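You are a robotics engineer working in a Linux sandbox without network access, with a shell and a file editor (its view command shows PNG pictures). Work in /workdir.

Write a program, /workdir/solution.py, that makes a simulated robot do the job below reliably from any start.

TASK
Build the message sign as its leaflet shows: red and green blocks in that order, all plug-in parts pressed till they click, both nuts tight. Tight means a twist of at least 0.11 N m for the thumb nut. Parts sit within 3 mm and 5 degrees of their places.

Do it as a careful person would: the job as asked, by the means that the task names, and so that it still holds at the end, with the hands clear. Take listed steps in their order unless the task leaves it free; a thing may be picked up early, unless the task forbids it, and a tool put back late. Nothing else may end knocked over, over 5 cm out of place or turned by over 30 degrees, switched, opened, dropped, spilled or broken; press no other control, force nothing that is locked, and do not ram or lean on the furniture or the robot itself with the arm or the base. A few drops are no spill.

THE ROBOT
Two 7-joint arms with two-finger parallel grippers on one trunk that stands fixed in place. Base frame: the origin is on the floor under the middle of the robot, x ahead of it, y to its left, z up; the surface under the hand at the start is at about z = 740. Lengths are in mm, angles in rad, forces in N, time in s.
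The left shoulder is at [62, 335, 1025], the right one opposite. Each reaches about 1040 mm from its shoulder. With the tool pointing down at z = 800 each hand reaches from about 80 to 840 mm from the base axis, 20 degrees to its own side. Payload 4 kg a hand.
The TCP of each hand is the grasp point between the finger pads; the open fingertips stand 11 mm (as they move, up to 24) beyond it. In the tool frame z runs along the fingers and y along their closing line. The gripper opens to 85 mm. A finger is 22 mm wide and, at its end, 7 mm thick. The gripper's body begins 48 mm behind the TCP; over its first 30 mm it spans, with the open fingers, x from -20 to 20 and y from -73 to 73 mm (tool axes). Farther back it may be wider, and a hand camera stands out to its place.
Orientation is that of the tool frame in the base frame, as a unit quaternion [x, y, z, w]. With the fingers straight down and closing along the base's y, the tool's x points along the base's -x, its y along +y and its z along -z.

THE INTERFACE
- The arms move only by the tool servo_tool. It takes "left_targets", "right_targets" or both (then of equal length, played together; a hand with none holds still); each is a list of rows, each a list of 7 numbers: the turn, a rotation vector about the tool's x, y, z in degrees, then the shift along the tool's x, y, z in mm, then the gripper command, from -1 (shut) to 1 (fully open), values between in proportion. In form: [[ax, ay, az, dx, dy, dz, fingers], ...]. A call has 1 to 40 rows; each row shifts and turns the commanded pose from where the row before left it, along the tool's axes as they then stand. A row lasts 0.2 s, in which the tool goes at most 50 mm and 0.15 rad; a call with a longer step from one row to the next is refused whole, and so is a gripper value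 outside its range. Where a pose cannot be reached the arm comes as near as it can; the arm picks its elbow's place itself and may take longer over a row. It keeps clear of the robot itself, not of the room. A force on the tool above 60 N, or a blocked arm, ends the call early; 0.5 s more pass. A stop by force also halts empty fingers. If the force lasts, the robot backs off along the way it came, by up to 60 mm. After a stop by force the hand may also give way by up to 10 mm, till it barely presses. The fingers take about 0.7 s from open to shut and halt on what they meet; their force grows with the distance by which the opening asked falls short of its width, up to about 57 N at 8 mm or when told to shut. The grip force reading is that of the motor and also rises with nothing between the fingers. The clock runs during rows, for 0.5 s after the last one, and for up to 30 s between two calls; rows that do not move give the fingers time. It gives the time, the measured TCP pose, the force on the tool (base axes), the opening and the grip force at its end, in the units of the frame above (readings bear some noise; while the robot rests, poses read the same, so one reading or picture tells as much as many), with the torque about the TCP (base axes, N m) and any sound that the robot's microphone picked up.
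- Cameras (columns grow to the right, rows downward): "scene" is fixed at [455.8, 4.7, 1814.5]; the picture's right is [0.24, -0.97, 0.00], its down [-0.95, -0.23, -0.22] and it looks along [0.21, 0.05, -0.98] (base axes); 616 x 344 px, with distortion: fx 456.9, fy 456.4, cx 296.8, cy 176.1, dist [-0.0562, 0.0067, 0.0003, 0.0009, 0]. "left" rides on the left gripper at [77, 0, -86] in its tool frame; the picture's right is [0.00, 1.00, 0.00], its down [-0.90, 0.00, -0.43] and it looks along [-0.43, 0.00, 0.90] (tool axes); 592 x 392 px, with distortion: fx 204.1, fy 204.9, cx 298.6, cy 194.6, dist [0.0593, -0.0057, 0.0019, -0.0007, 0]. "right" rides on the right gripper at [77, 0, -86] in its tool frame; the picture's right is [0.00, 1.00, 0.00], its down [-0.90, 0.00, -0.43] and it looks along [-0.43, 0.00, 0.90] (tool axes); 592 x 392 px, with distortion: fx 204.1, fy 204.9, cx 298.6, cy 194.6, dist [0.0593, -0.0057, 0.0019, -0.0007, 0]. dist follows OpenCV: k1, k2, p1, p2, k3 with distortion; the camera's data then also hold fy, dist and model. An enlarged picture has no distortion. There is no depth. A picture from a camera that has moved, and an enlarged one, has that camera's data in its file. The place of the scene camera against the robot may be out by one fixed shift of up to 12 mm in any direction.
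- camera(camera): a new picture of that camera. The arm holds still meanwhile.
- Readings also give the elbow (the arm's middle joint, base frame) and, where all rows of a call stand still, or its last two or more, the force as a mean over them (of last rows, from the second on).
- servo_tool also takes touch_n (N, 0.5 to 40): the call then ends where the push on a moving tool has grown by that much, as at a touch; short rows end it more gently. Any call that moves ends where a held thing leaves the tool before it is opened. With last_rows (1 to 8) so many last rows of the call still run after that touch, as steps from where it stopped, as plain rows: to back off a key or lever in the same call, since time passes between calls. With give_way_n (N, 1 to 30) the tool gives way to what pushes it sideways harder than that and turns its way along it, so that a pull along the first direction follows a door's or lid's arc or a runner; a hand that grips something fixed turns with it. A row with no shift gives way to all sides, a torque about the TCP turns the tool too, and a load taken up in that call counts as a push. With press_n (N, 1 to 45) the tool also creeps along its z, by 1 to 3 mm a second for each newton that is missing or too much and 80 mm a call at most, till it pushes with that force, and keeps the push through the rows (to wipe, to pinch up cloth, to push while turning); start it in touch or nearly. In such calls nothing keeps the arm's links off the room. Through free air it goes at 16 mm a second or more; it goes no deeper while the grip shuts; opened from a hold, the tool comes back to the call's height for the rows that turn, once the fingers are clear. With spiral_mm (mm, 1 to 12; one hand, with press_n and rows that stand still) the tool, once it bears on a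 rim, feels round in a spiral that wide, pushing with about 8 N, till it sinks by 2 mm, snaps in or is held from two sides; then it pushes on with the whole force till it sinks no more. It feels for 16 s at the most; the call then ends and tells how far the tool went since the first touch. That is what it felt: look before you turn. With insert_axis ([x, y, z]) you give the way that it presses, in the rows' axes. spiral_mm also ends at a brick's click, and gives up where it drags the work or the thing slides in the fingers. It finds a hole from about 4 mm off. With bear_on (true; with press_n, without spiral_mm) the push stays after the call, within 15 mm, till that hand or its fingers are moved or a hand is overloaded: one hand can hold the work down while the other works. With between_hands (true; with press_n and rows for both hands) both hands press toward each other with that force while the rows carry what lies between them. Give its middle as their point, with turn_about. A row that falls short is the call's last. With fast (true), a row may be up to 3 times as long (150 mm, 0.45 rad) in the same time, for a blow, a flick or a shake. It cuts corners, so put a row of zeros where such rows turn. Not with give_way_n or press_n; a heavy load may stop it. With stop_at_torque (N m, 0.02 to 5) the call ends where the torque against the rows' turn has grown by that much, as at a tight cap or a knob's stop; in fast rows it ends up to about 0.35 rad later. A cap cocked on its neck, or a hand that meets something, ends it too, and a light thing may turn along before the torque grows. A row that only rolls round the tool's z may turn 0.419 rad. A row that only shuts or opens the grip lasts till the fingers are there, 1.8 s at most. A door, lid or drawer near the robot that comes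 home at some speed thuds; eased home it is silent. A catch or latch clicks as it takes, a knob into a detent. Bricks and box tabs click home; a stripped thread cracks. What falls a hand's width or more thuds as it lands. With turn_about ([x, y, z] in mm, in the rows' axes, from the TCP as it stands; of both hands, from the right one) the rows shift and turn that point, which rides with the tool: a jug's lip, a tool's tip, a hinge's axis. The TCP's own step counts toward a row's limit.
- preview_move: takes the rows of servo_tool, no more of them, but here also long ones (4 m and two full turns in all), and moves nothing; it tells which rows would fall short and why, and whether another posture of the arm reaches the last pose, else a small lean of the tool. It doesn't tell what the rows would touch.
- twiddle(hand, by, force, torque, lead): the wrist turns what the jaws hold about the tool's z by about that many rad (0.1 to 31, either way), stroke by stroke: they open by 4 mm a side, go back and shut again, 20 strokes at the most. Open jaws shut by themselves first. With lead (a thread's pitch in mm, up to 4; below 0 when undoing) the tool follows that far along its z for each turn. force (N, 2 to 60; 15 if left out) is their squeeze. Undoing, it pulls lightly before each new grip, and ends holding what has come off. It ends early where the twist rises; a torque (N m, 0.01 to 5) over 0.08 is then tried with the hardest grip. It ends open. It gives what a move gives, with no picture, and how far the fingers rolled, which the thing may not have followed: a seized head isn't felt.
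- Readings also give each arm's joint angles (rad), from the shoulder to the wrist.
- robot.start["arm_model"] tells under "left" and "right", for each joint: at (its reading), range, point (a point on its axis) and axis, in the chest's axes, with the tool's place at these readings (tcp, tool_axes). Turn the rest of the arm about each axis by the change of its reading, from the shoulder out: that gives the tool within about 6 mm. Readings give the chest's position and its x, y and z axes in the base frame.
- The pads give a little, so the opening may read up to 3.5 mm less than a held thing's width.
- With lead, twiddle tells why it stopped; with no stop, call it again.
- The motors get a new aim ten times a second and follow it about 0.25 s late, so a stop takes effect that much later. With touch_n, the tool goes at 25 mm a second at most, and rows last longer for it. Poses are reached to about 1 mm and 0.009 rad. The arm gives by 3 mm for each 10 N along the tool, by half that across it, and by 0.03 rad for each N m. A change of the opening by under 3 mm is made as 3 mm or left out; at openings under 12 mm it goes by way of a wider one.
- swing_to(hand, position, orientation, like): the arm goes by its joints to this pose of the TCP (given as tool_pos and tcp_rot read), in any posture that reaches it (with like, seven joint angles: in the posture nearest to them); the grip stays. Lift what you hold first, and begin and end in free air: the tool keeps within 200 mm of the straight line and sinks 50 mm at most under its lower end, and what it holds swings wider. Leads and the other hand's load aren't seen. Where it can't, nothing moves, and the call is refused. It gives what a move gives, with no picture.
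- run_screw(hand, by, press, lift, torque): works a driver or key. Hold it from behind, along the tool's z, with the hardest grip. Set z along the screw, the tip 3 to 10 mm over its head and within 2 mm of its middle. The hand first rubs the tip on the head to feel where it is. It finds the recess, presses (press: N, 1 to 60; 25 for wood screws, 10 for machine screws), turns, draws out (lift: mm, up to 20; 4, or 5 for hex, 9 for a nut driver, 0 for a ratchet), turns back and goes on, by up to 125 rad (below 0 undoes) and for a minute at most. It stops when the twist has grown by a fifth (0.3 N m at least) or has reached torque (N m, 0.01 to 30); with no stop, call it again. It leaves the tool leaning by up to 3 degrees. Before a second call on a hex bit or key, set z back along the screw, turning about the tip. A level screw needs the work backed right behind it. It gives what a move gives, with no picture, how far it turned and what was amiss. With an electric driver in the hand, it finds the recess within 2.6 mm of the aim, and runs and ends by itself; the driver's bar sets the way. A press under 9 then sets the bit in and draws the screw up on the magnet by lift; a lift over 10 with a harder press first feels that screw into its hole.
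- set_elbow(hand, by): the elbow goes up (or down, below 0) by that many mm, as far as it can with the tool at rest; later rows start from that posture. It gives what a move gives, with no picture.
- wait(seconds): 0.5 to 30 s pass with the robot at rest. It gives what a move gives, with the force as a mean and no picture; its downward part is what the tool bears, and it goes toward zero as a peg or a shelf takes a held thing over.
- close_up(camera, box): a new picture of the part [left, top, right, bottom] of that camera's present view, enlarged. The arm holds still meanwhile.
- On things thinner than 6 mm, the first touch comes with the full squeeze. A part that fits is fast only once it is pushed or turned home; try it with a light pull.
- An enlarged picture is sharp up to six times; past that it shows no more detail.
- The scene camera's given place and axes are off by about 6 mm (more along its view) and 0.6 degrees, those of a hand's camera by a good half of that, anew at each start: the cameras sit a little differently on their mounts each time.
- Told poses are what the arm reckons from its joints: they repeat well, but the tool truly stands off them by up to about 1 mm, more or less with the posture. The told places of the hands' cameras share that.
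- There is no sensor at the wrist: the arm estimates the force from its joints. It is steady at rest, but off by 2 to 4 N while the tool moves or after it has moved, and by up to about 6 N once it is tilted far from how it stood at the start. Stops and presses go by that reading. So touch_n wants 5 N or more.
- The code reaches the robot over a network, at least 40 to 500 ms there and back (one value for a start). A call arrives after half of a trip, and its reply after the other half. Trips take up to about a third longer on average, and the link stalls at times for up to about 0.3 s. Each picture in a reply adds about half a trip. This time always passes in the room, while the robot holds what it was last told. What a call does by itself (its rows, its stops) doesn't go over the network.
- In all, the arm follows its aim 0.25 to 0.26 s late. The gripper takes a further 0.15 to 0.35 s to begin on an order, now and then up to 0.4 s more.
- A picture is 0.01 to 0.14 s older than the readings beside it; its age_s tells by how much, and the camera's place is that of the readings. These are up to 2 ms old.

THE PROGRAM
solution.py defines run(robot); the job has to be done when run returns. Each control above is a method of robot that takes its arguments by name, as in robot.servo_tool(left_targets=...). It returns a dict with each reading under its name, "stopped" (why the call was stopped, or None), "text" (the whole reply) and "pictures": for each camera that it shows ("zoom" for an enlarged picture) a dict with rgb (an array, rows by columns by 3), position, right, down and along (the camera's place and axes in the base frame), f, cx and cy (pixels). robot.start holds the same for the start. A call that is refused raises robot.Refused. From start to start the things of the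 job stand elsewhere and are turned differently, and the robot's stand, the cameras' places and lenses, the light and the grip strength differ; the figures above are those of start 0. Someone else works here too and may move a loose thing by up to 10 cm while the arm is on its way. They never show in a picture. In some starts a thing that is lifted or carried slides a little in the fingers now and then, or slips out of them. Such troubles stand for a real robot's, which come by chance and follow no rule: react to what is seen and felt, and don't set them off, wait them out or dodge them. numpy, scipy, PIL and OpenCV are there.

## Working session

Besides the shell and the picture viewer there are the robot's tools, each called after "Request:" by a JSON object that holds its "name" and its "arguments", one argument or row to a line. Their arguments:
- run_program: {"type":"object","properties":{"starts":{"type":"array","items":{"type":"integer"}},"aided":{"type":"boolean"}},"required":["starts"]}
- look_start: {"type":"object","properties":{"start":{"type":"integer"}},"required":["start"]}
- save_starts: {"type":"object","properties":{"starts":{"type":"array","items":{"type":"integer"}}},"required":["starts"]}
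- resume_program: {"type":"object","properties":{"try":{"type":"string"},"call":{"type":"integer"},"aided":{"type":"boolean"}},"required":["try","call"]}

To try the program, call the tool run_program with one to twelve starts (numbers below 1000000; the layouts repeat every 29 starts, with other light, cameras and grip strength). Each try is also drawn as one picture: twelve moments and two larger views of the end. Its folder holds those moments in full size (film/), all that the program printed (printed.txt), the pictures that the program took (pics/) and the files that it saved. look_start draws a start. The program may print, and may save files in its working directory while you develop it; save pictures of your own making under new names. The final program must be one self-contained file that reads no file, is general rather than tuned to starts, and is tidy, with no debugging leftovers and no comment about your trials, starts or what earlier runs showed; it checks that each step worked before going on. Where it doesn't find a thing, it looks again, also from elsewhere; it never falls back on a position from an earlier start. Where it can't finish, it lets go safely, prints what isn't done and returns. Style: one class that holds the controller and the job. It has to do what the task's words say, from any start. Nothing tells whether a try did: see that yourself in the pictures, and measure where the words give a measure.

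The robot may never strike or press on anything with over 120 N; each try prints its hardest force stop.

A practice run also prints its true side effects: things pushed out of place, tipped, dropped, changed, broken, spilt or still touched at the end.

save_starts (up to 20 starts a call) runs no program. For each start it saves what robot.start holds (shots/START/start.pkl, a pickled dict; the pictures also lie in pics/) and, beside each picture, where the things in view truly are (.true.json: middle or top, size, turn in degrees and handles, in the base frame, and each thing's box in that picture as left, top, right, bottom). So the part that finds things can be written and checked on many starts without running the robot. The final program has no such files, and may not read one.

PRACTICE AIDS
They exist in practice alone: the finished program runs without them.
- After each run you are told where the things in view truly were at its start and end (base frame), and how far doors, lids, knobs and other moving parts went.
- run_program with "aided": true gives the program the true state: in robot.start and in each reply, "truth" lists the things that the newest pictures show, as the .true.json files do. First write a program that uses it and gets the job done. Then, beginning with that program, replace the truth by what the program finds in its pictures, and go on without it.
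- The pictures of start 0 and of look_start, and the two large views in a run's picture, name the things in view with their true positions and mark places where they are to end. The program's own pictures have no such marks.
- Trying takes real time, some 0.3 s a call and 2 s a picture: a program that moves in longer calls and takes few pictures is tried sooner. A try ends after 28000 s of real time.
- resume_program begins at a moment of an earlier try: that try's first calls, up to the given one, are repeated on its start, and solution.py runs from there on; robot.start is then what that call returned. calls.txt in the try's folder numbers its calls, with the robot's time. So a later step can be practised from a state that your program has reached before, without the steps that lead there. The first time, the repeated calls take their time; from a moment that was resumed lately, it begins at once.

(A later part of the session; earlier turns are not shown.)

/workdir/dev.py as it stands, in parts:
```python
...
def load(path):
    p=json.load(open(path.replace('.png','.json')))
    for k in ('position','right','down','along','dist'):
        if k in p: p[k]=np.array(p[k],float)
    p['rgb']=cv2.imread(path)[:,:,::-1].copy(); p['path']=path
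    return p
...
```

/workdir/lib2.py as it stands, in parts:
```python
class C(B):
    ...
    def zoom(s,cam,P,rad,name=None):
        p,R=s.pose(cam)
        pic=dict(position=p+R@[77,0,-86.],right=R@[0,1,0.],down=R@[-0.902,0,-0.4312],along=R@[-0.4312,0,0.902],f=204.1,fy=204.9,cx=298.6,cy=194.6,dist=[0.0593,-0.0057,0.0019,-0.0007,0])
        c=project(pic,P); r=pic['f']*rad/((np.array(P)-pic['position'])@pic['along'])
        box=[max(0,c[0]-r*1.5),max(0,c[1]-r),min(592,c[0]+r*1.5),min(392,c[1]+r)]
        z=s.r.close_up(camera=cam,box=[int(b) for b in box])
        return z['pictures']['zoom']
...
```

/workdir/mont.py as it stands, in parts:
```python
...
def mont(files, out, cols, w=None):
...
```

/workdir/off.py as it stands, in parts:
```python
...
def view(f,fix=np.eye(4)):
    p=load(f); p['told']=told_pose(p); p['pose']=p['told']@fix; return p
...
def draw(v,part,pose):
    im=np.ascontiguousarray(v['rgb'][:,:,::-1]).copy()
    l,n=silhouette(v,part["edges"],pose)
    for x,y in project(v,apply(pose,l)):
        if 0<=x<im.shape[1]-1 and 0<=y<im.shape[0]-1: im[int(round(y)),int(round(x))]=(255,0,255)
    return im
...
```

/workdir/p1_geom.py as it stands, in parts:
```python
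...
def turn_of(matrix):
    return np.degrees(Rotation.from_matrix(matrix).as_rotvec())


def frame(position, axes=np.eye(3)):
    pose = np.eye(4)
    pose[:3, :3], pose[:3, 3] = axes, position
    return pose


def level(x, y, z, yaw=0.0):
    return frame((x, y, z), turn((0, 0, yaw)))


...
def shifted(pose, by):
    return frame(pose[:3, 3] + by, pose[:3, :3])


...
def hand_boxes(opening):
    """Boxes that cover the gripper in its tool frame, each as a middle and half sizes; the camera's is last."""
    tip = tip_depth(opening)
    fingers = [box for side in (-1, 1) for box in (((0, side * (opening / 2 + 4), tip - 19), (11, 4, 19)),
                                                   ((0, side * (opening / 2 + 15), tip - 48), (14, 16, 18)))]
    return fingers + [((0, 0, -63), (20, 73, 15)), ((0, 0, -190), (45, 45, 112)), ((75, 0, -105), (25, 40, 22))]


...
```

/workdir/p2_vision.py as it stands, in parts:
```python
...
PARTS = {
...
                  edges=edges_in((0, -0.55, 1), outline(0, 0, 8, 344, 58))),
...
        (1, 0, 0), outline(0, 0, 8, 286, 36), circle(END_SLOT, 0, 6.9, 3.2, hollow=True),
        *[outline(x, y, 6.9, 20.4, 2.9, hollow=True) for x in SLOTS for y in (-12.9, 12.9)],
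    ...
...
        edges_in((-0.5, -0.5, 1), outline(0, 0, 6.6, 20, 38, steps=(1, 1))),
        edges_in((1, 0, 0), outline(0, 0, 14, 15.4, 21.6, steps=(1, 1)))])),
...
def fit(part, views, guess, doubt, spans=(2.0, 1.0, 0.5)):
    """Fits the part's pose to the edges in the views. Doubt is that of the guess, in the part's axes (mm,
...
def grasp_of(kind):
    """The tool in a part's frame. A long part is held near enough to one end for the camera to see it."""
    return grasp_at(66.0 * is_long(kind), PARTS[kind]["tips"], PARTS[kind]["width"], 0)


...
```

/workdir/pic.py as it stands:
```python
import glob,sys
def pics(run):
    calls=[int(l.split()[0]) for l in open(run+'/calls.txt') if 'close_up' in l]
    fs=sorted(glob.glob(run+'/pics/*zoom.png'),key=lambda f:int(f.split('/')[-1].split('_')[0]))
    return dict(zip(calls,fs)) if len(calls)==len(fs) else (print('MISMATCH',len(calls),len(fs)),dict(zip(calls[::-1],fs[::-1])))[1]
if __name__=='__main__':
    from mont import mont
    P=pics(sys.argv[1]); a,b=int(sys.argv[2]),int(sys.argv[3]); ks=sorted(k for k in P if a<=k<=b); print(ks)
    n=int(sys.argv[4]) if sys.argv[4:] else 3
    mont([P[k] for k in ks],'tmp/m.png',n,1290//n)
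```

View /workdir/tmp/m.png

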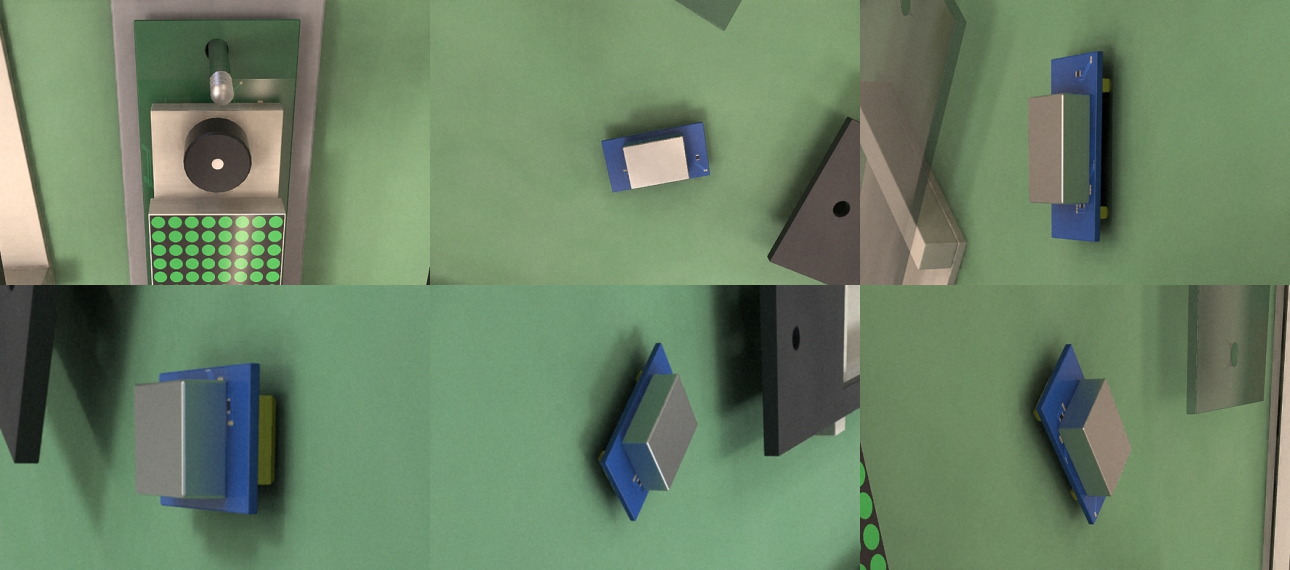

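```bash
cd /workdir && sed -i 's/outline(0, 0, 6.6, 20, 38, steps=(1, 1))/outline(0, 0, 6.6, 20, 38, 1.6, steps=(1, 1))/' p2_vision.py && cat > tmp/cd.py <<'E'
import sys,pickle; sys.path.insert(0,'/workdir')
exec(open('/workdir/off.py').read())
from pic import pics
d=pickle.load(open('runs/016_start6/state_493.pkl','rb'))[0]
P=pics('runs/016_start6')
def V(f,hand,gap):
    v=view(f,d['fix'][hand]); v['tool']=v['told']@np.linalg.inv(d['mount'][hand]); v['boxes']=[(v['tool']@frame(m),np.add(h,1.)) for m,h in hand_boxes(gap)[:-1]]; return v
vs=[V(P[496],'right',85),V(P[499],'right',35)]
low=[V(f,h,85) for f,h in zip(sorted(glob.glob('runs/018_start6/pics/*zoom.png'))[2:],('right','left','left','right'))]
g=level(657.9,-58.5,740,35.27); part=PARTS['card']
pcb=dict(part,edges=part['edges'][part['edges'][:,8]==1]); chip=dict(part,edges=part['edges'][part['edges'][:,8]==0])
for nm,m in (('pcb',pcb),('chip',chip),('all',part)):
    for vv in (vs[:1],vs[1:],vs+low[::3]):
        p,a,l=fit(m,vv,g,(2,2,2 if len(vv)>1 else .05,.1,.1,2)); print(nm,len(vv),round(a,2),(np.linalg.inv(g)@p)[:3,3])
ims=[]
for c in (507,516,543):
    v=V(P[c],'right',20); g2=v['tool']@np.linalg.inv(shifted(grasp_of('card'),(0.4,0,-0.6)))
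    for doubt in ((2,.5,1,1,3,1),(.4,.5,2.5,.5,1,1)):
        p,a,l=fit(part,[v],g2,doubt); ch=np.linalg.inv(g2)@p; print(c,round(a,2),ch[:3,3],turn_of(ch[:3,:3]))
    ims.append(draw(v,part,g2)[250:392,200:400])
mont(ims,'tmp/m.png',3,430)
E
python3 tmp/cd.py
```

```text
pcb 1 0.81 [-0.15  0.02  0.  ]
pcb 1 0.81 [-0.01 -0.08  0.  ]
pcb 4 0.73 [-0.27 -0.02 -0.61]
chip 1 1.0 [-0.08  0.04 -0.  ]
chip 1 1.0 [ 0.01 -0.05 -0.  ]
chip 4 0.91 [-0.38 -0.03 -0.92]
all 1 0.88 [-0.14  0.03 -0.  ]
all 1 0.88 [ 0.01 -0.08  0.  ]
all 4 0.8 [-0.28 -0.02 -0.67]
507 0.76 [-0.19  0.   -0.74] [0.02 0.62 0.05]
507 0.75 [-0.11  0.   -0.77] [0.01 0.2  0.08]
516 0.75 [-0.23  0.   -0.74] [0.04 0.88 0.08]
516 0.75 [-0.06  0.   -0.72] [0.01 0.23 0.05]
543 0.75 [-0.34  0.   -0.78] [0.07 0.74 0.12]
543 0.75 [-0.12  0.   -0.67] [0.02 0.16 0.16]
```

View /workdir/tmp/m.png

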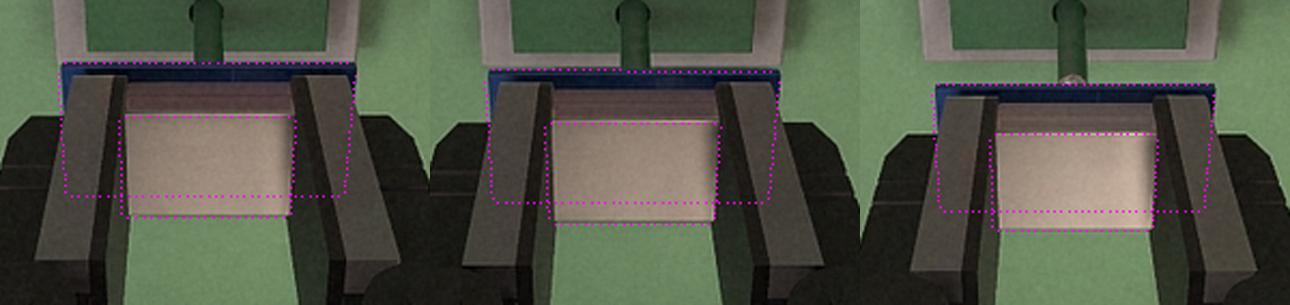

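```bash
cd /workdir && wc -l p*.py && cat build.sh && cat p1_geom.py p2_vision.py
```

```text
  117 p1_geom.py
  238 p2_vision.py
  164 p2b_survey.py
  191 p3_arm.py
  117 p4_plan.py
  212 p5_see.py
  306 p6_job.py
   10 pic.py
 1355 total
#!/bin/bash
# build.sh [state.pkl]
cat p1_geom.py p2_vision.py p2b_survey.py p3_arm.py p4_plan.py p5_see.py p6_job.py > solution.py
if [ -n "$1" ]; then echo "RESUME='$(base64 -w0 $1)' #DBG" >> solution.py; fi
python3 -m py_compile solution.py
from collections import namedtuple
from itertools import product

import cv2
import numpy as np
from scipy.ndimage import gaussian_filter1d
from scipy.optimize import least_squares
from scipy.spatial import cKDTree
from scipy.spatial.transform import Rotation

HANDS = ("left", "right")
DOWN = np.diag([-1.0, 1.0, -1.0])
UP = np.array([0.0, 0.0, 1.0])
TABLE = 740.0
CRUISE = 840.0
CALIBRATION = ((-90, 180, 15, 0), (-90, 300, 25, 0), (0, 300, 5, 0), (0, 180, 32, 0), (0, 200, 20, 22),
               (90, 200, 20, 22), (90, 180, 15, 0), (90, 300, 25, 0))


def turn(vector):
    return Rotation.from_rotvec(np.radians(np.asarray(vector, float))).as_matrix()


def turn_of(matrix):
    return np.degrees(Rotation.from_matrix(matrix).as_rotvec())


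def frame(position, axes=np.eye(3)):
    pose = np.eye(4)
    pose[:3, :3], pose[:3, 3] = axes, position
    return pose


def level(x, y, z, yaw=0.0):
    return frame((x, y, z), turn((0, 0, yaw)))


def spin(yaw):
    return level(0, 0, 0, yaw)


def apply(pose, points):
    return np.asarray(points, float) @ pose[:3, :3].T + pose[:3, 3]


def shifted(pose, by):
    return frame(pose[:3, 3] + by, pose[:3, :3])


def distance(first, second):
    return float(np.linalg.norm(first[:3, 3] - second[:3, 3]))


def angle(first, second):
    return float(np.linalg.norm(turn_of(first[:3, :3].T @ second[:3, :3])))


def leaning(heading, by):
    """The lean that makes the fingers point toward a heading, by so many degrees."""
    return by * np.array([np.sin(np.radians(heading)), -np.cos(np.radians(heading))])


def yaw_of(pose):
    return float(np.degrees(np.arctan2(pose[1, 0], pose[0, 0])))


def wrap(angle, period=360.0):
    return (angle + period / 2) % period - period / 2


def tool_pose(position, yaw, lean=(0.0, 0.0)):
    return frame(position, turn((lean[0], lean[1], 0)) @ turn((0, 0, yaw)) @ DOWN)


def yaw_and_lean(pose):
    back = -pose[:3, 2]
    axis = np.cross(UP, back)
    lean = axis * np.degrees(np.arctan2(np.linalg.norm(axis), back[2])) / max(np.linalg.norm(axis), 1e-12)
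    return yaw_of(turn(-lean) @ pose[:3, :3] @ DOWN), lean[:2]


def lean_of(pose):
    return float(np.linalg.norm(yaw_and_lean(pose)[1]))


def tip_depth(opening):
    return -32.85 + np.sqrt(57.15 ** 2 - (opening / 2 - 6.5) ** 2)


def project(view, points):
    seen = (np.asarray(points, float) - view["pose"][:3, 3]) @ view["pose"][:3, :3]
    depth = np.maximum(seen[..., 2], 1e-3)
    x, y = seen[..., 0] / depth, seen[..., 1] / depth
    if view.get("dist") is not None:
        k1, k2, p1, p2, k3 = view["dist"]
        r2 = np.minimum(x * x + y * y, 6.0)
        gain = 1 + r2 * (k1 + r2 * (k2 + r2 * k3))
        x, y = (x * gain + 2 * p1 * x * y + p2 * (r2 + 2 * x * x),
                y * gain + p1 * (r2 + 2 * y * y) + 2 * p2 * x * y)
    return np.stack([view["cx"] + view["f"] * x, view["cy"] + view.get("fy", view["f"]) * y], -1)


def told_pose(picture):
    u, _, v = np.linalg.svd(np.stack([picture["right"], picture["down"], picture["along"]], 1))
    return frame(picture["position"], u @ v)


def hand_boxes(opening):
    """Boxes that cover the gripper in its tool frame, each as a middle and half sizes; the camera's is last."""
    tip = tip_depth(opening)
    fingers = [box for side in (-1, 1) for box in (((0, side * (opening / 2 + 4), tip - 19), (11, 4, 19)),
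                                                   ((0, side * (opening / 2 + 15), tip - 48), (14, 16, 18)))]
    return fingers + [((0, 0, -63), (20, 73, 15)), ((0, 0, -190), (45, 45, 112)), ((75, 0, -105), (25, 40, 22))]


def notes(text): return [l[:150] for l in text.split('\n') if not l.startswith(('left','right','chest','clock'))] #DBG

def level_grid(low, high, z, cell):
    x, y = np.meshgrid(np.arange(low[0], high[0], cell), np.arange(low[1], high[1], cell), indexing="ij")
    return np.dstack([x, y, np.full_like(x, z)])


def around(point, half):
    return np.asarray(point, float) + [[half * i, half * j, 0] for i in (-1, 1) for j in (-1, 1)]


def outline(x, y, z, length, width, wall=0.0, hollow=False, steps=(1.0, 3.0)):
    """Edge samples of a rectangle: point, normal away from the material, height of the wall below."""
    rows = []
    for axis, (across, along) in enumerate(((length, width), (width, length))):
        spread = np.linspace(-along / 2 + 0.8, along / 2 - 0.8, int(along / steps[axis]))
        for side in (-1, 1):
            edge = np.zeros((len(spread), 6))
            edge[:, axis], edge[:, 1 - axis] = side * across / 2, spread
            edge[:, 3 + axis] = -side if hollow else side
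            rows.append(edge + (x, y, z, 0, 0, wall))
    return np.vstack(rows)


def circle(x, y, z, radius, wall=0.0, hollow=False, count=24):
    bearing = (np.arange(count) + 0.5) * 2 * np.pi / count
    spokes = np.stack([np.cos(bearing), np.sin(bearing)], 1)
    return np.column_stack([spokes * radius + (x, y), np.full(count, z), -spokes if hollow else spokes,
                            np.full(count, wall)])


def edges_in(mix, *groups):
    """Edge samples together with the mix of red, green and blue in which their material is the brighter side."""
    rows = np.vstack(groups)
    return np.column_stack([rows, np.tile(mix, (len(rows), 1))])


STUD, STUD_TOP = 158.0, 48.0
SLOTS = 38.6 * (2.5 - np.arange(6))
END_SLOT = 132.0
RAIL = 105.0
DOTS = [circle(4.673 * (i - 3.5), 4.673 * (j - 3.5), 14, 1.93, count=8) for i in range(8) for j in range(8)]

# A part's frame has its origin in the middle of its underside, and the jaws close along its y.
# width: between the jaws; tips: height of the fingertips on it; seat: height of its underside in the sign;
# period: the turn after which it looks the same from above (0: any).
PARTS = {
    "plate": dict(size=(344, 58, 8), width=58, tips=2, lies=0, seat=0, period=180,
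                  edges=edges_in((0, -0.55, 1), outline(0, 0, 8, 344, 58))),
    "board": dict(size=(332, 44, 8), width=44, tips=-2.5, lies=14, seat=12, period=360, edges=edges_in(
        (1, 0, 0), outline(0, 0, 8, 286, 36), circle(END_SLOT, 0, 6.9, 3.2, hollow=True),
        *[outline(x, y, 6.9, 20.4, 2.9, hollow=True) for x in SLOTS for y in (-12.9, 12.9)],
        *[outline(-END_SLOT, y, 6.9, 12.4, 2.9, hollow=True) for y in (-12.9, 12.9)])),
    "surround": dict(size=(344, 58, 24), width=58, tips=6, lies=0, seat=8, period=180, edges=edges_in(
        (1, 0, -1), outline(0, 0, 24, 344, 58, 24), outline(0, 0, 24, 292, 50, 24, hollow=True))),
    "window": dict(size=(344, 58, 3), width=58, tips=-3, lies=14, seat=32, period=180, edges=edges_in(
        (0, -1, 0), outline(0, 0, 3, 344, 58), *[circle(x, 0, 3, 2.95, hollow=True) for x in (-STUD, STUD)])),
    "bezel": dict(size=(344, 58, 5), width=58, tips=-2, lies=14, seat=35, period=180, edges=edges_in(
        (0.25, -1, 0.25), outline(0, 0, 5, 344, 58, 5), outline(0, 0, 5, 220, 39.2, 5, True, (99, 3)))),
    "rest": dict(size=(220, 72, 14), lies=0, period=180, edges=edges_in(
        (1, 0, 0), outline(0, 0, 3, 200, 72, steps=(99, 3)),
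        *[outline(x, 0, 14, 10, 72, 11, steps=(1, 1)) for x in (-RAIL, RAIL)])),
    "red": dict(size=(38, 38, 14), width=38, tips=3.5, lies=0, seat=15, period=90, edges=edges_in((1, -1, 0), *DOTS)),
    "green": dict(size=(38, 38, 14), width=38, tips=3.5, lies=0, seat=15, period=90, edges=edges_in((-1, 1, 0), *DOTS)),
    "card": dict(size=(20, 38, 14), width=21.6, tips=7.7, lies=0, seat=15, period=180, edges=np.vstack([
        edges_in((-0.5, -0.5, 1), outline(0, 0, 6.6, 20, 38, 1.6, steps=(1, 1))),
        edges_in((1, 0, 0), outline(0, 0, 14, 15.4, 21.6, steps=(1, 1)))])),
    "buzzer": dict(size=(18, 18, 15), width=18, tips=6.5, lies=0, seat=15, period=0, edges=edges_in(
        (0, -1, 0), circle(0, 0, 14.5, 8.95, 9.5, count=48), circle(0, 0, 15, 1.5, hollow=True, count=32))),
    "nut": dict(size=(22, 22, 15), width=21.5, tips=4, lies=0, seat=40, period=0,
                edges=edges_in((1, 0, -1), circle(0, 0, 14.3, 10.6, 14, count=64))),
}


CELL = 2.0
GRID = level_grid((300, -720), (1060, 620), TABLE + 12, CELL)
MAT = np.float32([105, 145, 108])
SMALL = {"red": (19, 29), "green": (19, 29), "card": (19, 24), "buzzer": (9, 14), "nut": (11, 16)}


def sample(view, image, points):
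    """Values of an image of this view at points in the room, and whether they are in the picture."""
    pixels = project(view, points).astype(np.float32)
    inside = np.all((pixels > 1.5) & (pixels < np.array(image.shape[1::-1]) - 2.5), -1)
    values = cv2.remap(image, pixels[..., 0], pixels[..., 1], cv2.INTER_CUBIC, borderMode=cv2.BORDER_REPLICATE)
    return values, inside


def hidden(view, points):
    """Which points lie behind one of the boxes that stand in this view."""
    covered = np.zeros(np.shape(points)[:-1], bool)
    for pose, half in view.get("boxes", ()):
        back = np.linalg.inv(pose)
        eye = apply(back, view["pose"][:3, 3])
        ray = apply(back, points) - eye + 1e-9
        first, second = (-np.asarray(half) - eye) / ray, (np.asarray(half) - eye) / ray
        enter, leave = np.minimum(first, second).max(-1), np.maximum(first, second).min(-1)
        covered |= (enter < np.minimum(leave, 1)) & (leave > 0)
    return covered


def silhouette(view, edges, pose):
    """The part's edge samples as this view sees them: a wall that faces the camera ends at its foot."""
    normals = edges[:, 3:5] @ pose[:3, :2].T
    facing = np.sum(normals * (view["pose"][:3, 3] - apply(pose, edges[:, :3])), 1) > 0
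    return edges[:, :3] - np.outer(facing * edges[:, 5], UP), normals


def slopes(view, mix, grid, blur):
    """Directions of the steps in a mix of colours on a level grid of points, each of about unit length."""
    values, inside = sample(view, np.float32(view["rgb"] @ mix), grid)
    values = cv2.GaussianBlur(values, (0, 0), blur)
    slope = np.dstack(np.gradient(values)) * blur * 2.5
    seen = cv2.erode((inside & ~hidden(view, grid)).astype(np.uint8), np.ones((5, 5), np.uint8))
    return slope / (np.linalg.norm(slope, axis=2, keepdims=True) + 8) * seen[..., None], seen


def search(part, views, guess, reach, yaws, cell, allowed=None):
    """The level pose near a guess at which the part's edges best match the views, and how well (up to 1)."""
    top = guess[2, 3] + part["size"][2]
    radius = int(np.hypot(*part["size"][:2]) / 2 / cell * 1.15 + 12 / cell)
    margin = np.asarray(reach) + radius * cell
    grid = level_grid(guess[:2, 3] - margin, guess[:2, 3] + margin, top, cell)
    mix = part["edges"][0, 6:]
    edges = part["edges"][np.all(part["edges"][:, 6:] == mix, 1)]
    fields = [slopes(view, mix, grid, 1.3) for view in views]
    count = sum(seen for _, seen in fields).astype(np.float32)
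    field = (sum(slope for slope, _ in fields) / np.maximum(count, 1)[..., None]).astype(np.float32)
    field = np.dstack([field, np.minimum(count, 1)])
    places = grid[radius:-radius, radius:-radius]
    best = (-1.0, guess)
    for yaw in yaws:
        pose = level(*guess[:3, 3], yaw)
        local, normals = silhouette(views[0], edges, pose)
        points = apply(pose, local if len(views) == 1 else edges[:, :3])
        if len(views) == 1:
            eye = views[0]["pose"][:3, 3]
            points = eye + (points - eye) * ((top - eye[2]) / (points[:, 2:] - eye[2]))
        cells = np.clip(np.round((points[:, :2] - guess[:2, 3]) / cell).astype(int) + radius, 0, 2 * radius)
        kernel = np.zeros((2 * radius + 1, 2 * radius + 1, 3), np.float32)
        np.add.at(kernel, tuple(cells.T), np.column_stack([-normals[:, :2], np.ones(len(cells))]) / len(cells))
        along, across, seen = (cv2.matchTemplate(field[..., k], kernel[..., k], cv2.TM_CCORR) for k in range(3))
        score = (along + across) / np.maximum(seen, 0.8 * seen.max() + 1e-6)
        if allowed is not None:
            score = np.where(allowed(places), score, -1)
        peak = np.unravel_index(np.argmax(score), score.shape)
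        if score[peak] > best[0]:
            best = (float(score[peak]), level(*places[peak][:2], guess[2, 3], yaw))
    return best[1], best[0]


def edge_hits(view, part, pose, span):
    """Looks across each visible edge sample for the step of colour nearest to it."""
    local, normals = silhouette(view, part["edges"], pose)
    points = apply(pose, local)
    pixel = np.linalg.norm(points - view["pose"][:3, 3], axis=1).mean() / view["f"]
    pace = pixel / 3
    offsets = np.arange(-int((span + 3 * pixel) / pace), int((span + 3 * pixel) / pace) + 1) * pace
    colours, inside = sample(view, np.float32(view["rgb"]), points[:, None] + offsets[:, None] * normals[:, None])
    values = np.einsum("ijk,ik->ij", colours, part["edges"][:, 6:])
    visible = inside.all(1) & ~hidden(view, points)
    drop = -gaussian_filter1d(values, 2.5, axis=1, order=1) * 8
    crest = (drop >= np.roll(drop, 1, 1)) & (drop > np.roll(drop, -1, 1)) & (np.abs(offsets) <= span + pixel / 2)
    merit = np.where(crest, drop, 0) * np.exp(-0.5 * (offsets / (span + pixel)) ** 2)
    peak = np.clip(np.argmax(merit, 1), 1, len(offsets) - 2)
    before, at, after = (drop[np.arange(len(peak)), peak + k] for k in (-1, 0, 1))
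    found = visible & (merit.max(1) > 4)
    offset = offsets[peak] + pace * np.clip((before - after) / np.minimum(2 * (before - 2 * at + after), -1e-6), -1, 1)
    hits = points + offset[:, None] * normals
    planes = np.cross(hits - view["pose"][:3, 3], np.cross(pose[:3, 2], normals))
    planes /= np.linalg.norm(planes, axis=1, keepdims=True)
    rows = np.column_stack([local, hits, planes, np.sum(planes * normals, 1), at / (at + 15), np.full(len(at), pixel)])
    return rows[found], int(visible.sum())


def fit(part, views, guess, doubt, spans=(2.0, 1.0, 0.5)):
    """Fits the part's pose to the edges in the views. Doubt is that of the guess, in the part's axes (mm,
    degrees). Returns the pose, the share of visible edges that agree, and the doubt that is left."""
    pose, spread, agree = guess, 0.0, 0.0
    prior = np.diag(1 / np.r_[doubt, 0.1] ** 2)
    normal = prior
    for span in spans:
        found = [edge_hits(view, part, pose, span) for view in views]
        rows, visible = np.vstack([rows for rows, _ in found]), sum(count for _, count in found)
        if len(rows) < 12:
            return guess, 0.0, np.asarray(doubt, float)
        local, hits, planes, (lean, strength, pixel) = rows[:, :3], rows[:, 3:6], rows[:, 6:9], rows[:, 9:].T
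        for scale in np.geomspace(span, max(span / 4, 0.12), 6):
            miss = np.sum(planes * (apply(pose, local) - hits), 1) + spread * lean
            own = planes @ pose[:3, :3]
            slope = np.column_stack([own, np.radians(np.cross(local, own)), lean])
            weight = strength / (1 + (miss / scale) ** 2) ** 2 / pixel ** 2
            change = np.linalg.inv(guess) @ pose
            normal = slope.T @ (weight[:, None] * slope) + prior
            step = -np.linalg.solve(normal, slope.T @ (weight * miss)
                                    + prior @ np.r_[change[:3, 3], turn_of(change[:3, :3]), spread])
            pose, spread = pose @ frame(step[:3], turn(step[3:6])), spread + step[6]
        agree = np.sum(np.abs(miss) < 0.15 + 0.6 * pixel) / visible
    return pose, float(agree), np.sqrt(np.diag(np.linalg.inv(normal)))[:6]


def is_long(kind):
    return PARTS[kind]["size"][0] > 100


def corners(kind, margin=0.0):
    length, width, height = PARTS[kind]["size"]
    return np.array([(i * (length / 2 + margin), j * (width / 2 + margin), z)
                     for i in (-1, 1) for j in (-1, 1) for z in (0, height)])


def body(kind, pose):
    """The box that a part fills."""
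    half = np.array(PARTS[kind]["size"]) / 2
    return pose @ frame((0, 0, half[2])), half


def grasp_at(x, z, width, lean):
    """The tool with its fingertips at a place and its camera on the +x side, toward which the fingers lean."""
    axes = turn((0, -lean, 0)) @ turn((0, 0, 180)) @ DOWN
    return frame(np.array([x, 0, z]) - axes[:, 2] * tip_depth(width), axes)


def grasp_of(kind):
    """The tool in a part's frame. A long part is held near enough to one end for the camera to see it."""
    return grasp_at(66.0 * is_long(kind), PARTS[kind]["tips"], PARTS[kind]["width"], 0)


def locate(kind, view, guess, reach, swing, part=None):
    """A part that lies level within reach (mm) and swing (degrees) of a guess: its pose and how well it shows."""
    part = part or PARTS[kind]
    cell, pace = (1.0, 0.5) if is_long(kind) else (0.5, 3.0)
    yaws = yaw_of(guess) + pace * np.arange(-(swing // pace), swing // pace + 1) if part["period"] else [yaw_of(guess)]
    rough, score = search(part, [view], guess, (reach, reach), yaws, cell)
    pose, agree, _ = fit(part, [view], rough, (2, 2, 0.4, 0.1, 0.1, 2 if part["period"] else 0.01),
                         spans=(2 * cell, cell * 1.2, 0.5))
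    print('  locate',kind,round(score,2),round(agree,2),pose[:3,3].round(1),round(yaw_of(pose),2)) #DBG
    return level(*pose[:2, 3], guess[2, 3], yaw_of(pose)), min(score, agree)
```

```bash
cd /workdir && cat p2b_survey.py p3_arm.py
```

```text
def from_above(view, grid):
    """The view's colours on a level grid, balanced so that the mat looks as usual, and which cells it sees."""
    colours, inside = sample(view, np.float32(view["rgb"]), grid)
    colours, seen = np.maximum(colours, 0), inside & ~hidden(view, grid)
    green = seen & (colours[..., 1] > 1.12 * colours[..., ::2].max(-1))
    return colours * (MAT / np.median(colours[green], 0) if green.sum() > 200 else 1), seen


def ramp(value, low, high):
    return np.clip((value - low) / (high - low), 0, 1)


def morph(mask, operation, size):
    return cv2.morphologyEx(np.uint8(mask), operation, np.ones((int(size),) * 2, np.uint8)) > 0


def shades(colours):
    """How much each cell looks like the mat, like paper and like each kind of small part, from 0 to 1."""
    fine = np.log(colours[..., 1] + 20)
    grain = cv2.medianBlur(np.float32(np.abs(fine - cv2.medianBlur(np.float32(fine), 3))), 5)
    red, green, blue = np.moveaxis(np.log(cv2.GaussianBlur(colours, (0, 0), 0.6) + 8), -1, 0)
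    grey = ramp(abs(green - red), 0.24, 0.14) * ramp(abs(green - blue), 0.3, 0.15)
    return {
        "mat": ramp(abs(green - red - 0.31), 0.2, 0.12) * ramp(abs(green - blue - 0.27), 0.2, 0.12)
        * ramp(grain, 0.035, 0.015),
        "paper": ramp(green, 4.8, 5.0) * grey,
        "red": ramp(red - green, 0.0, 0.3) * ramp(green - blue, 0.6, 0.35),
        "green": ramp(grain, 0.015, 0.04) * ramp(green - np.maximum(red, blue), 0.02, 0.12),
        "card": 3.5 * ramp(blue - green, -0.02, 0.12) * ramp(blue - red, 0.2, 0.35),
        "buzzer": ramp(green, 4.85, 4.5) * grey,
        "nut": ramp(green - blue, 0.35, 0.6) * ramp(red - green, -0.25, -0.05) * ramp(red - green, 0.7, 0.5),
    }


def ring_mean(values, inner, outer):
    reach = int(outer / CELL)
    radius = CELL * np.hypot(*np.mgrid[-reach:reach + 1, -reach:reach + 1])
    kernel = np.float32((radius >= inner) & (radius <= outer))
    return cv2.filter2D(np.float32(values), -1, kernel / kernel.sum(), borderType=cv2.BORDER_CONSTANT)


def footprint(kind, pose, margin=0.0):
    """The cells of the table's grid that a part covers."""
    local = apply(np.linalg.inv(pose), GRID)
    return np.all(np.abs(local[..., :2]) < np.array(PARTS[kind]["size"][:2]) / 2 + margin, -1)


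def at_cells(values, points):
    cells = np.clip((points[..., :2] - GRID[0, 0, :2]) / CELL + 0.5, 0, np.array(values.shape) - 1).astype(int)
    return values[cells[..., 0], cells[..., 1]]


def table_maps(views):
    """For each place of the table, how much it looks like the mat, like paper and like each kind of small part."""
    sights = [from_above(view, GRID) for view in views]
    aside = np.array([np.where(seen, np.linalg.norm(GRID[..., :2] - view["pose"][:2, 3], axis=2), np.inf)
                      for view, (_, seen) in zip(views, sights)])
    maps = dict.fromkeys(("mat", "paper", *SMALL), 0)
    for number, (colours, seen) in enumerate(sights):
        shade = shades(colours)
        for kind in ("mat", "paper"):
            maps[kind] = maps[kind] + shade[kind] * seen * (aside.argmin(0) == number)
        for kind, (filled, clear) in SMALL.items():
            like = np.minimum(ring_mean(shade[kind] * seen, 0, filled), 1) - ring_mean(shade[kind], clear, clear + 6)
            like *= ramp(ring_mean(shade["mat"] * seen, clear + 2, clear + 12), 0.1, 0.75)
            maps[kind] = np.maximum(maps[kind], like * seen * (aside[number] < aside.min(0) + 130))
    return maps


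def peaks(likeness):
    """The places of the table's grid that stand out, best first."""
    likeness = likeness.copy()
    while likeness.max() > 0.25:
        place = GRID[np.unravel_index(np.argmax(likeness), likeness.shape)]
        yield place[:2]
        likeness[np.linalg.norm(GRID - place, axis=2) < 30] = 0


def find_long(kind, views, taken):
    """The pose of a long part in the survey, outside the cells that are taken, or None."""
    part = PARTS[kind]
    middle = level(*GRID.mean((0, 1))[:2], TABLE + part["lies"])
    for yaws in (np.arange(66, 114, 1.5), np.arange(0, 180, 1.5)):
        pose, score = search(part, views, middle, (300, 520), yaws, 2.5, lambda places: ~at_cells(taken, places))
        if score > 0.3:
            return pose
    return None


def read_strip(view, scale):
    """The colours of the blocks in the leaflet's picture of the finished sign, from left to right, or None.
    The scale is in pixels to a millimetre."""
    colours = cv2.GaussianBlur(np.float32(view["rgb"]), (0, 0), 0.9 * scale)
    bright = colours.min(2) > np.percentile(colours.min(2), 70)
    red, green, blue = np.moveaxis(np.log(colours / np.median(colours[bright], 0) + 0.03), -1, 0)
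    is_red = (red - green > 0.25) & (green - blue < 0.25)
    is_green = (green - red > 0.25) & (green - blue > 0.1)
    lit = morph(morph(is_red | is_green, cv2.MORPH_CLOSE, 4 * scale), cv2.MORPH_OPEN, 6 * scale)
    count, labels = cv2.connectedComponents(np.uint8(lit))
    best = (0.55, None)
    for label in range(1, count):
        bar = labels == label
        places = np.argwhere(bar)[:, ::-1]
        _, sides, axes = np.linalg.svd(places - places.mean(0), full_matrices=False)
        along = places @ axes[0] * np.sign(axes[0, 0])
        rim = morph(bar, cv2.MORPH_DILATE, 6 * scale) & ~bar
        if not (70 < np.ptp(along) / scale < 200 and 4.5 < sides[0] / sides[1] < 9.5) or np.median(green[rim]) > -0.7:
            continue
        bins = np.digitize(along, np.linspace(along.min(), along.max(), len(SLOTS) + 1)[1:-1])
        shares = np.bincount(bins, is_red[bar] * 1.0 - is_green[bar]) / np.maximum(np.bincount(bins), 1)
        if np.abs(shares).min() > best[0]:
            best = (np.abs(shares).min(), ["red" if share > 0 else "green" for share in shares])
    return best[1]


def by_label(view, pose):
    """A block's pose with its y toward a labelled side, where the pins are, or None if the view leaves doubt."""
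    eye = apply(np.linalg.inv(pose), view["pose"][:3, 3])
    side = 90 * np.floor(np.degrees(np.arctan2(eye[1], eye[0])) / 90)
    spots = [[(19, y, z) for y in row for z in (8, 9, 10)] for row in ((-6, -2, 2, 6), (-16, -14, 14, 16))]
    shade = []
    for yaw in (side, side + 90):
        middle, ends = sample(view, np.float32(view["rgb"].mean(2)), apply(pose @ spin(yaw), spots))[0].mean(1)
        shade.append(middle / ends)
    print('  label',np.round(shade,2)) #DBG
    if min(shade) > 0.8 or np.ptp(shade) < 0.15:
        return None
    return pose @ spin(side + 90 * np.argmin(shade) - 90)


def unknown_things(maps, known):
    """Points on whatever is neither mat nor a known part. With no mat in front of it, it is beyond the table's
    edge; with none behind it, it stands at the back, as the leaflet does, and is taken to rise steeply."""
    mat = morph(maps["mat"] > 0.5, cv2.MORPH_OPEN, 3)
    other = morph(~mat & ~known, cv2.MORPH_OPEN, 3)
    beyond, behind = np.cumsum(mat, 0) == 0, np.cumsum(mat[::-1], 0)[::-1] == 0
    height = np.where(beyond, -5, np.maximum(1.7 * CELL * np.cumsum(behind & other, 0), 10))
    return np.dstack([GRID[..., :2], TABLE + height])[::3, ::3][other[::3, ::3]]


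def tops(kind):
    """Points on the upper faces of a part."""
    length, width, height = PARTS[kind]["size"]
    faces = [(0, length, width, height)]
    if kind == "plate":
        faces += [(x, 5, 5, z) for x in (-STUD, STUD) for z in (STUD_TOP / 2, STUD_TOP)]
    if kind == "rest":
        faces = [(0, length, width, 3)] + [(x, 10, width, height) for x in (-RAIL, RAIL)]
    return np.array([(at + x, y, z) for at, length, width, z in faces
                     for x in np.linspace(-length / 2, length / 2, int(length / 5) + 2)
                     for y in np.linspace(-width / 2, width / 2, int(width / 5) + 2)])


def clearance(points, pose, boxes):
    """The least distance from the points to boxes that are given in the frame of a pose, up to 30 mm."""
    local = apply(np.linalg.inv(pose), points[np.abs(points[:, :2] - pose[:2, 3]).max(1) < 230])
    least = 30.0
    for middle, half in boxes:
        beyond = np.abs(local - middle) - half
        gaps = np.linalg.norm(np.maximum(beyond, 0), axis=1) + np.minimum(beyond.max(1), 0)
        least = gaps.min(initial=least)
    return least

TOPS = {kind: tops(kind) for kind in PARTS}
SWEEP = {"plate": [((0, 0, 20), (172, 29, 20))], "rest": [((0, 0, 10), (110, 36, 10)), ((0, 0, 17), (172, 29, 3))]}
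OUTLINES = {"card": PARTS["card"], **{kind: dict(PARTS[kind], edges=edges_in(mix, outline(0, 0, 14, 37, 37, steps=(1, 1))))
                                      for kind, mix in (("red", (1, -1, 0)), ("green", (-1, 1, -1)))}}
NAMES = {"plate": "back plate", "board": "driver board", "red": "red block", "green": "green block", "buzzer": "buzzer",
         "card": "controller card", "surround": "surround", "window": "window", "bezel": "bezel", "nut": "thumb nut"}
SHOWS = 0.45
Grasp = namedtuple("Grasp", "merit hand yaw tool width opening")


class Trouble(Exception):
    """A step did not work."""


class Thing:
    def __init__(self, kind, pose):
        self.kind, self.pose = kind, pose


class Job:
    def __init__(self, robot):
        self.robot = robot
        self.now = robot.start
        self.aim = {hand: self.measured(hand) for hand in HANDS}
        self.fingers = {hand: 1.0 for hand in HANDS}
        self.heard, self.touched = "", set()
        self.things, self.built, self.held, self.hold = [], [], {}, {}
        self.plate = self.sign = self.unknown = None
        self.doubtful, self.pulled, self.surveys, self.gap = [], {}, 0, 0.0
        self.lens, self.mount, self.fix, self.shoulder, self.roll_sign = {}, {}, {}, {}, {}
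        for hand in HANDS:
            picture = robot.start["pictures"][hand]
            self.lens[hand] = {key: picture.get(key) for key in ("f", "fy", "cx", "cy", "dist")}
            self.lens[hand]["size"] = picture["rgb"].shape[1::-1]
            self.mount[hand] = np.linalg.inv(self.aim[hand]) @ told_pose(picture)
            self.fix[hand] = np.eye(4)
            arm = robot.start["arm_model"][hand]
            shoulder, elbow, wrist = np.array(arm["point"])[[1, 3, 5]]
            self.shoulder[hand] = shoulder + robot.start["chest position"]
            self.roll_sign[hand] = np.sign(np.dot(arm["axis"][6], arm["tcp"] - wrist))
            self.arm_length = np.linalg.norm(elbow - shoulder) + np.linalg.norm(wrist - elbow)
            self.hand_length = np.linalg.norm(arm["tcp"] - wrist)

    def measured(self, hand):
        return frame(self.now[hand + "_tool_pos"], Rotation.from_quat(self.now[hand + "_tcp_rot"]).as_matrix())

    def to_wrist(self, hand, pose):
        return pose[:3, 3] - self.hand_length * pose[:3, 2] - self.shoulder[hand]

    def bearing(self, hand, pose):
        x, y, _ = self.to_wrist(hand, pose)
        return np.degrees(np.arctan2(y, x))

    def winding(self, hand, pose):
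        return wrap(180 + self.bearing(hand, pose) - yaw_and_lean(pose)[0])

    def slack(self, hand, pose):
        return self.arm_length - np.linalg.norm(self.to_wrist(hand, pose))

    def reaches(self, hand, pose, margin=12.0):
        return self.slack(hand, pose) >= margin and abs(self.winding(hand, pose)) <= 155

    def rows_to(self, hand, start, goal, step, roll=None):
        (yaw0, lean0), (yaw1, lean1) = yaw_and_lean(start), yaw_and_lean(goal)
        swing = wrap(yaw1 - yaw0)
        if roll is not None:
            swing += 360 * np.round((roll - swing) / 360)
        shift = goal[:3, 3] - start[:3, 3]
        count = int(max(np.linalg.norm(shift) / step, (abs(swing) + np.linalg.norm(lean1 - lean0)) / 8.0)) + 1
        rows, last = [], start
        for share in np.arange(1, count + 1) / count:
            pose = tool_pose(start[:3, 3] + share * shift, yaw0 + share * swing, lean0 + share * (lean1 - lean0))
            change = np.linalg.inv(last) @ pose
            spin, slide = np.round(turn_of(change[:3, :3]), 1), np.round(change[:3, 3], 1)
            rows.append([*spin.tolist(), *slide.tolist(), self.fingers[hand]])
            last = last @ frame(slide, turn(spin))
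        return rows, last

    def move(self, hand, *goals, step=45.0, rest=0, **options):
        """Takes the tool through the goals, with the wrist rolling the way that it has room for."""
        rows, last, still = [], self.aim[hand], [[0, 0, 0, 0, 0, 0, self.fingers[hand]]]
        wound = np.degrees(self.now[hand + "_joint angles"][6]) * self.roll_sign[hand]
        for goal in goals:
            roll = None
            if abs(wrap(yaw_and_lean(goal)[0] - yaw_and_lean(last)[0])) > 12 or distance(goal, last) > 150:
                roll = wound - self.winding(hand, goal) + self.bearing(hand, goal) - self.bearing(hand, last)
                wound = self.winding(hand, goal)
            more, last = self.rows_to(hand, last, goal, step, roll)
            rows += (still if rows else []) + more
        rows += still * rest
        start, self.heard = self.aim[hand], ""
        for first in range(0, len(rows), 40):
            self.now = self.robot.servo_tool(**{hand + "_targets": rows[first:first + 40]}, **options)
            self.heard += self.now["text"]
            if self.now["stopped"]:
                break
        actual, stopped = self.measured(hand), self.now["stopped"] or ""
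        if stopped or "press_n" in options:
            self.touched.update(HANDS)
        arrived = not stopped and distance(last, actual) < 4 and angle(last, actual) < 1.5
        if not arrived and not options: print('SHORT', hand, stopped, (actual-last)[:3,3], angle(last, actual), self.slack(hand,last), notes(self.heard)) #DBG
        if "row's line" in stopped or "press_n" in options and "now the measured one" not in self.heard:
            way = last[:3, 3] - start[:3, 3] if stopped else last[:3, 2]
            self.aim[hand] = shifted(last, way * (way @ (actual - last)[:3, 3]) / (way @ way))
        else:
            self.aim[hand] = last if arrived else actual
        return arrived

    def raised(self, hand, pose, height):
        """The pose lifted to a height and, where the arm is too short for that, drawn in toward the shoulder."""
        pose = shifted(pose, UP * max(0.0, height - pose[2, 3]))
        x, y, z = self.to_wrist(hand, pose)
        room = np.sqrt((self.arm_length - 6) ** 2 - z ** 2)
        return shifted(pose, np.array([x, y, 0]) * min(0.0, room / np.hypot(x, y) - 1))

    def swing(self, hand, goal, like):
        """Goes to a pose by the joints. That also renews the arm's own aim, which creeps after every touch."""
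        try:
            self.now = self.robot.swing_to(hand=hand, position=goal[:3, 3].tolist(), like=list(like),
                                           orientation=Rotation.from_matrix(goal[:3, :3]).as_quat().tolist())
        except self.robot.Refused as why:
            print('refused',why) #DBG
            return
        self.aim[hand] = self.measured(hand) if self.now["stopped"] else goal

    def travel(self, hand, goal, opening=None):
        """Goes to a pose over the top of everything on the table, once the other hand is out of the way."""
        self.park(HANDS[hand == "left"])
        self.rise(hand, CRUISE)
        if opening:
            self.fingers[hand] = opening / 42.5 - 1
        above = self.raised(hand, goal, CRUISE)
        self.move(hand, above)
        if hand in self.touched:
            self.swing(hand, above, self.now[hand + "_joint angles"])
            self.touched.remove(hand)
        if distance(self.aim[hand], goal) > 1:
            self.move(hand, goal)

    def rise(self, hand, height):
        if self.aim[hand][2, 3] < height - 5:
            self.move(hand, self.raised(hand, self.aim[hand], height))

    def park(self, hand):
        side = 1 if hand == "left" else -1
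        spot = tool_pose((430, side * 520, 1000), -side * 90)
        if distance(self.aim[hand], spot) > 10:
            self.rise(hand, CRUISE + 40)
            self.move(hand, spot)
            self.swing(hand, spot, (-0.45, 0.3, 0, 1.6, 0, 1.2, -1.1))

    def settle(self, hand, goal, shift=0.6, tilt=0.35):
        """Moves exactly to a pose. The joints stick on very short ways, so a miss is mended by a new approach."""
        self.move(hand, goal, step=20)
        for side in (1, -1, 1):
            actual = self.measured(hand)
            if np.linalg.norm(actual[:2, 3] - goal[:2, 3]) < shift and angle(actual, goal) < tilt:
                break
            print('   settle',(actual[:3,3]-goal[:3,3]).round(2),turn_of(actual[:3,:3]@goal[:3,:3].T).round(2)) #DBG
            self.move(hand, shifted(goal @ frame((0, 0, 0), turn((side, side, 2 * side))), (-6, 6 * side, 14)))
            self.move(hand, goal, step=20)

    def grip(self, hand, opening):
        self.fingers[hand] = float(np.clip(opening / 42.5 - 1, -1, 1))
        self.now = self.robot.servo_tool(**{hand + "_targets": [[0, 0, 0, 0, 0, 0, self.fingers[hand]]]})
        return self.now[hand + "_finger_gap"]

    def shoot(self, hand, points=None, box=None):
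        """A picture from a hand's camera, enlarged to these points, with its true place and the hand's outline."""
        size = np.array([0, 0, *self.lens[hand]["size"]])
        box = size if box is None else np.tile(size[2:], 2) * box
        if points is not None:
            eye = self.measured(hand) @ self.mount[hand] @ self.fix[hand]
            pixels = project(dict(self.lens[hand], pose=eye), points)
            box = np.clip([*pixels.min(0), *pixels.max(0)], [0, 0, 40, 40], [*(size[2:] - 40), *size[2:]])
        picture = self.robot.close_up(camera=hand, box=[int(round(side)) for side in box])["pictures"]["zoom"]
        told = told_pose(picture)
        tool = told @ np.linalg.inv(self.mount[hand])
        boxes = [(tool @ frame(middle), np.add(half, 1.0))
                 for middle, half in hand_boxes(np.clip(self.now[hand + "_finger_gap"], 0, 85))[:-1]]
        return dict(picture, told=told, pose=told @ self.fix[hand], tool=tool, boxes=boxes)

    def viewpoint(self, hand, point, span, yaw, tilt, lean=(0, 0)):
        """The tool's pose that has a point this far from the camera and this far off the tool's axis."""
        pose = tool_pose((0, 0, 0), yaw, lean)
        sight = pose[:3, :3] @ turn((0, -tilt, 0)) @ UP
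        return shifted(pose, np.asarray(point, float) - span * sight - (pose @ self.mount[hand])[:3, 3])

    def outward(self, hand, point):
        x, y = np.asarray(point)[:2] - self.shoulder[hand][:2]
        return np.degrees(np.arctan2(y, x))
```

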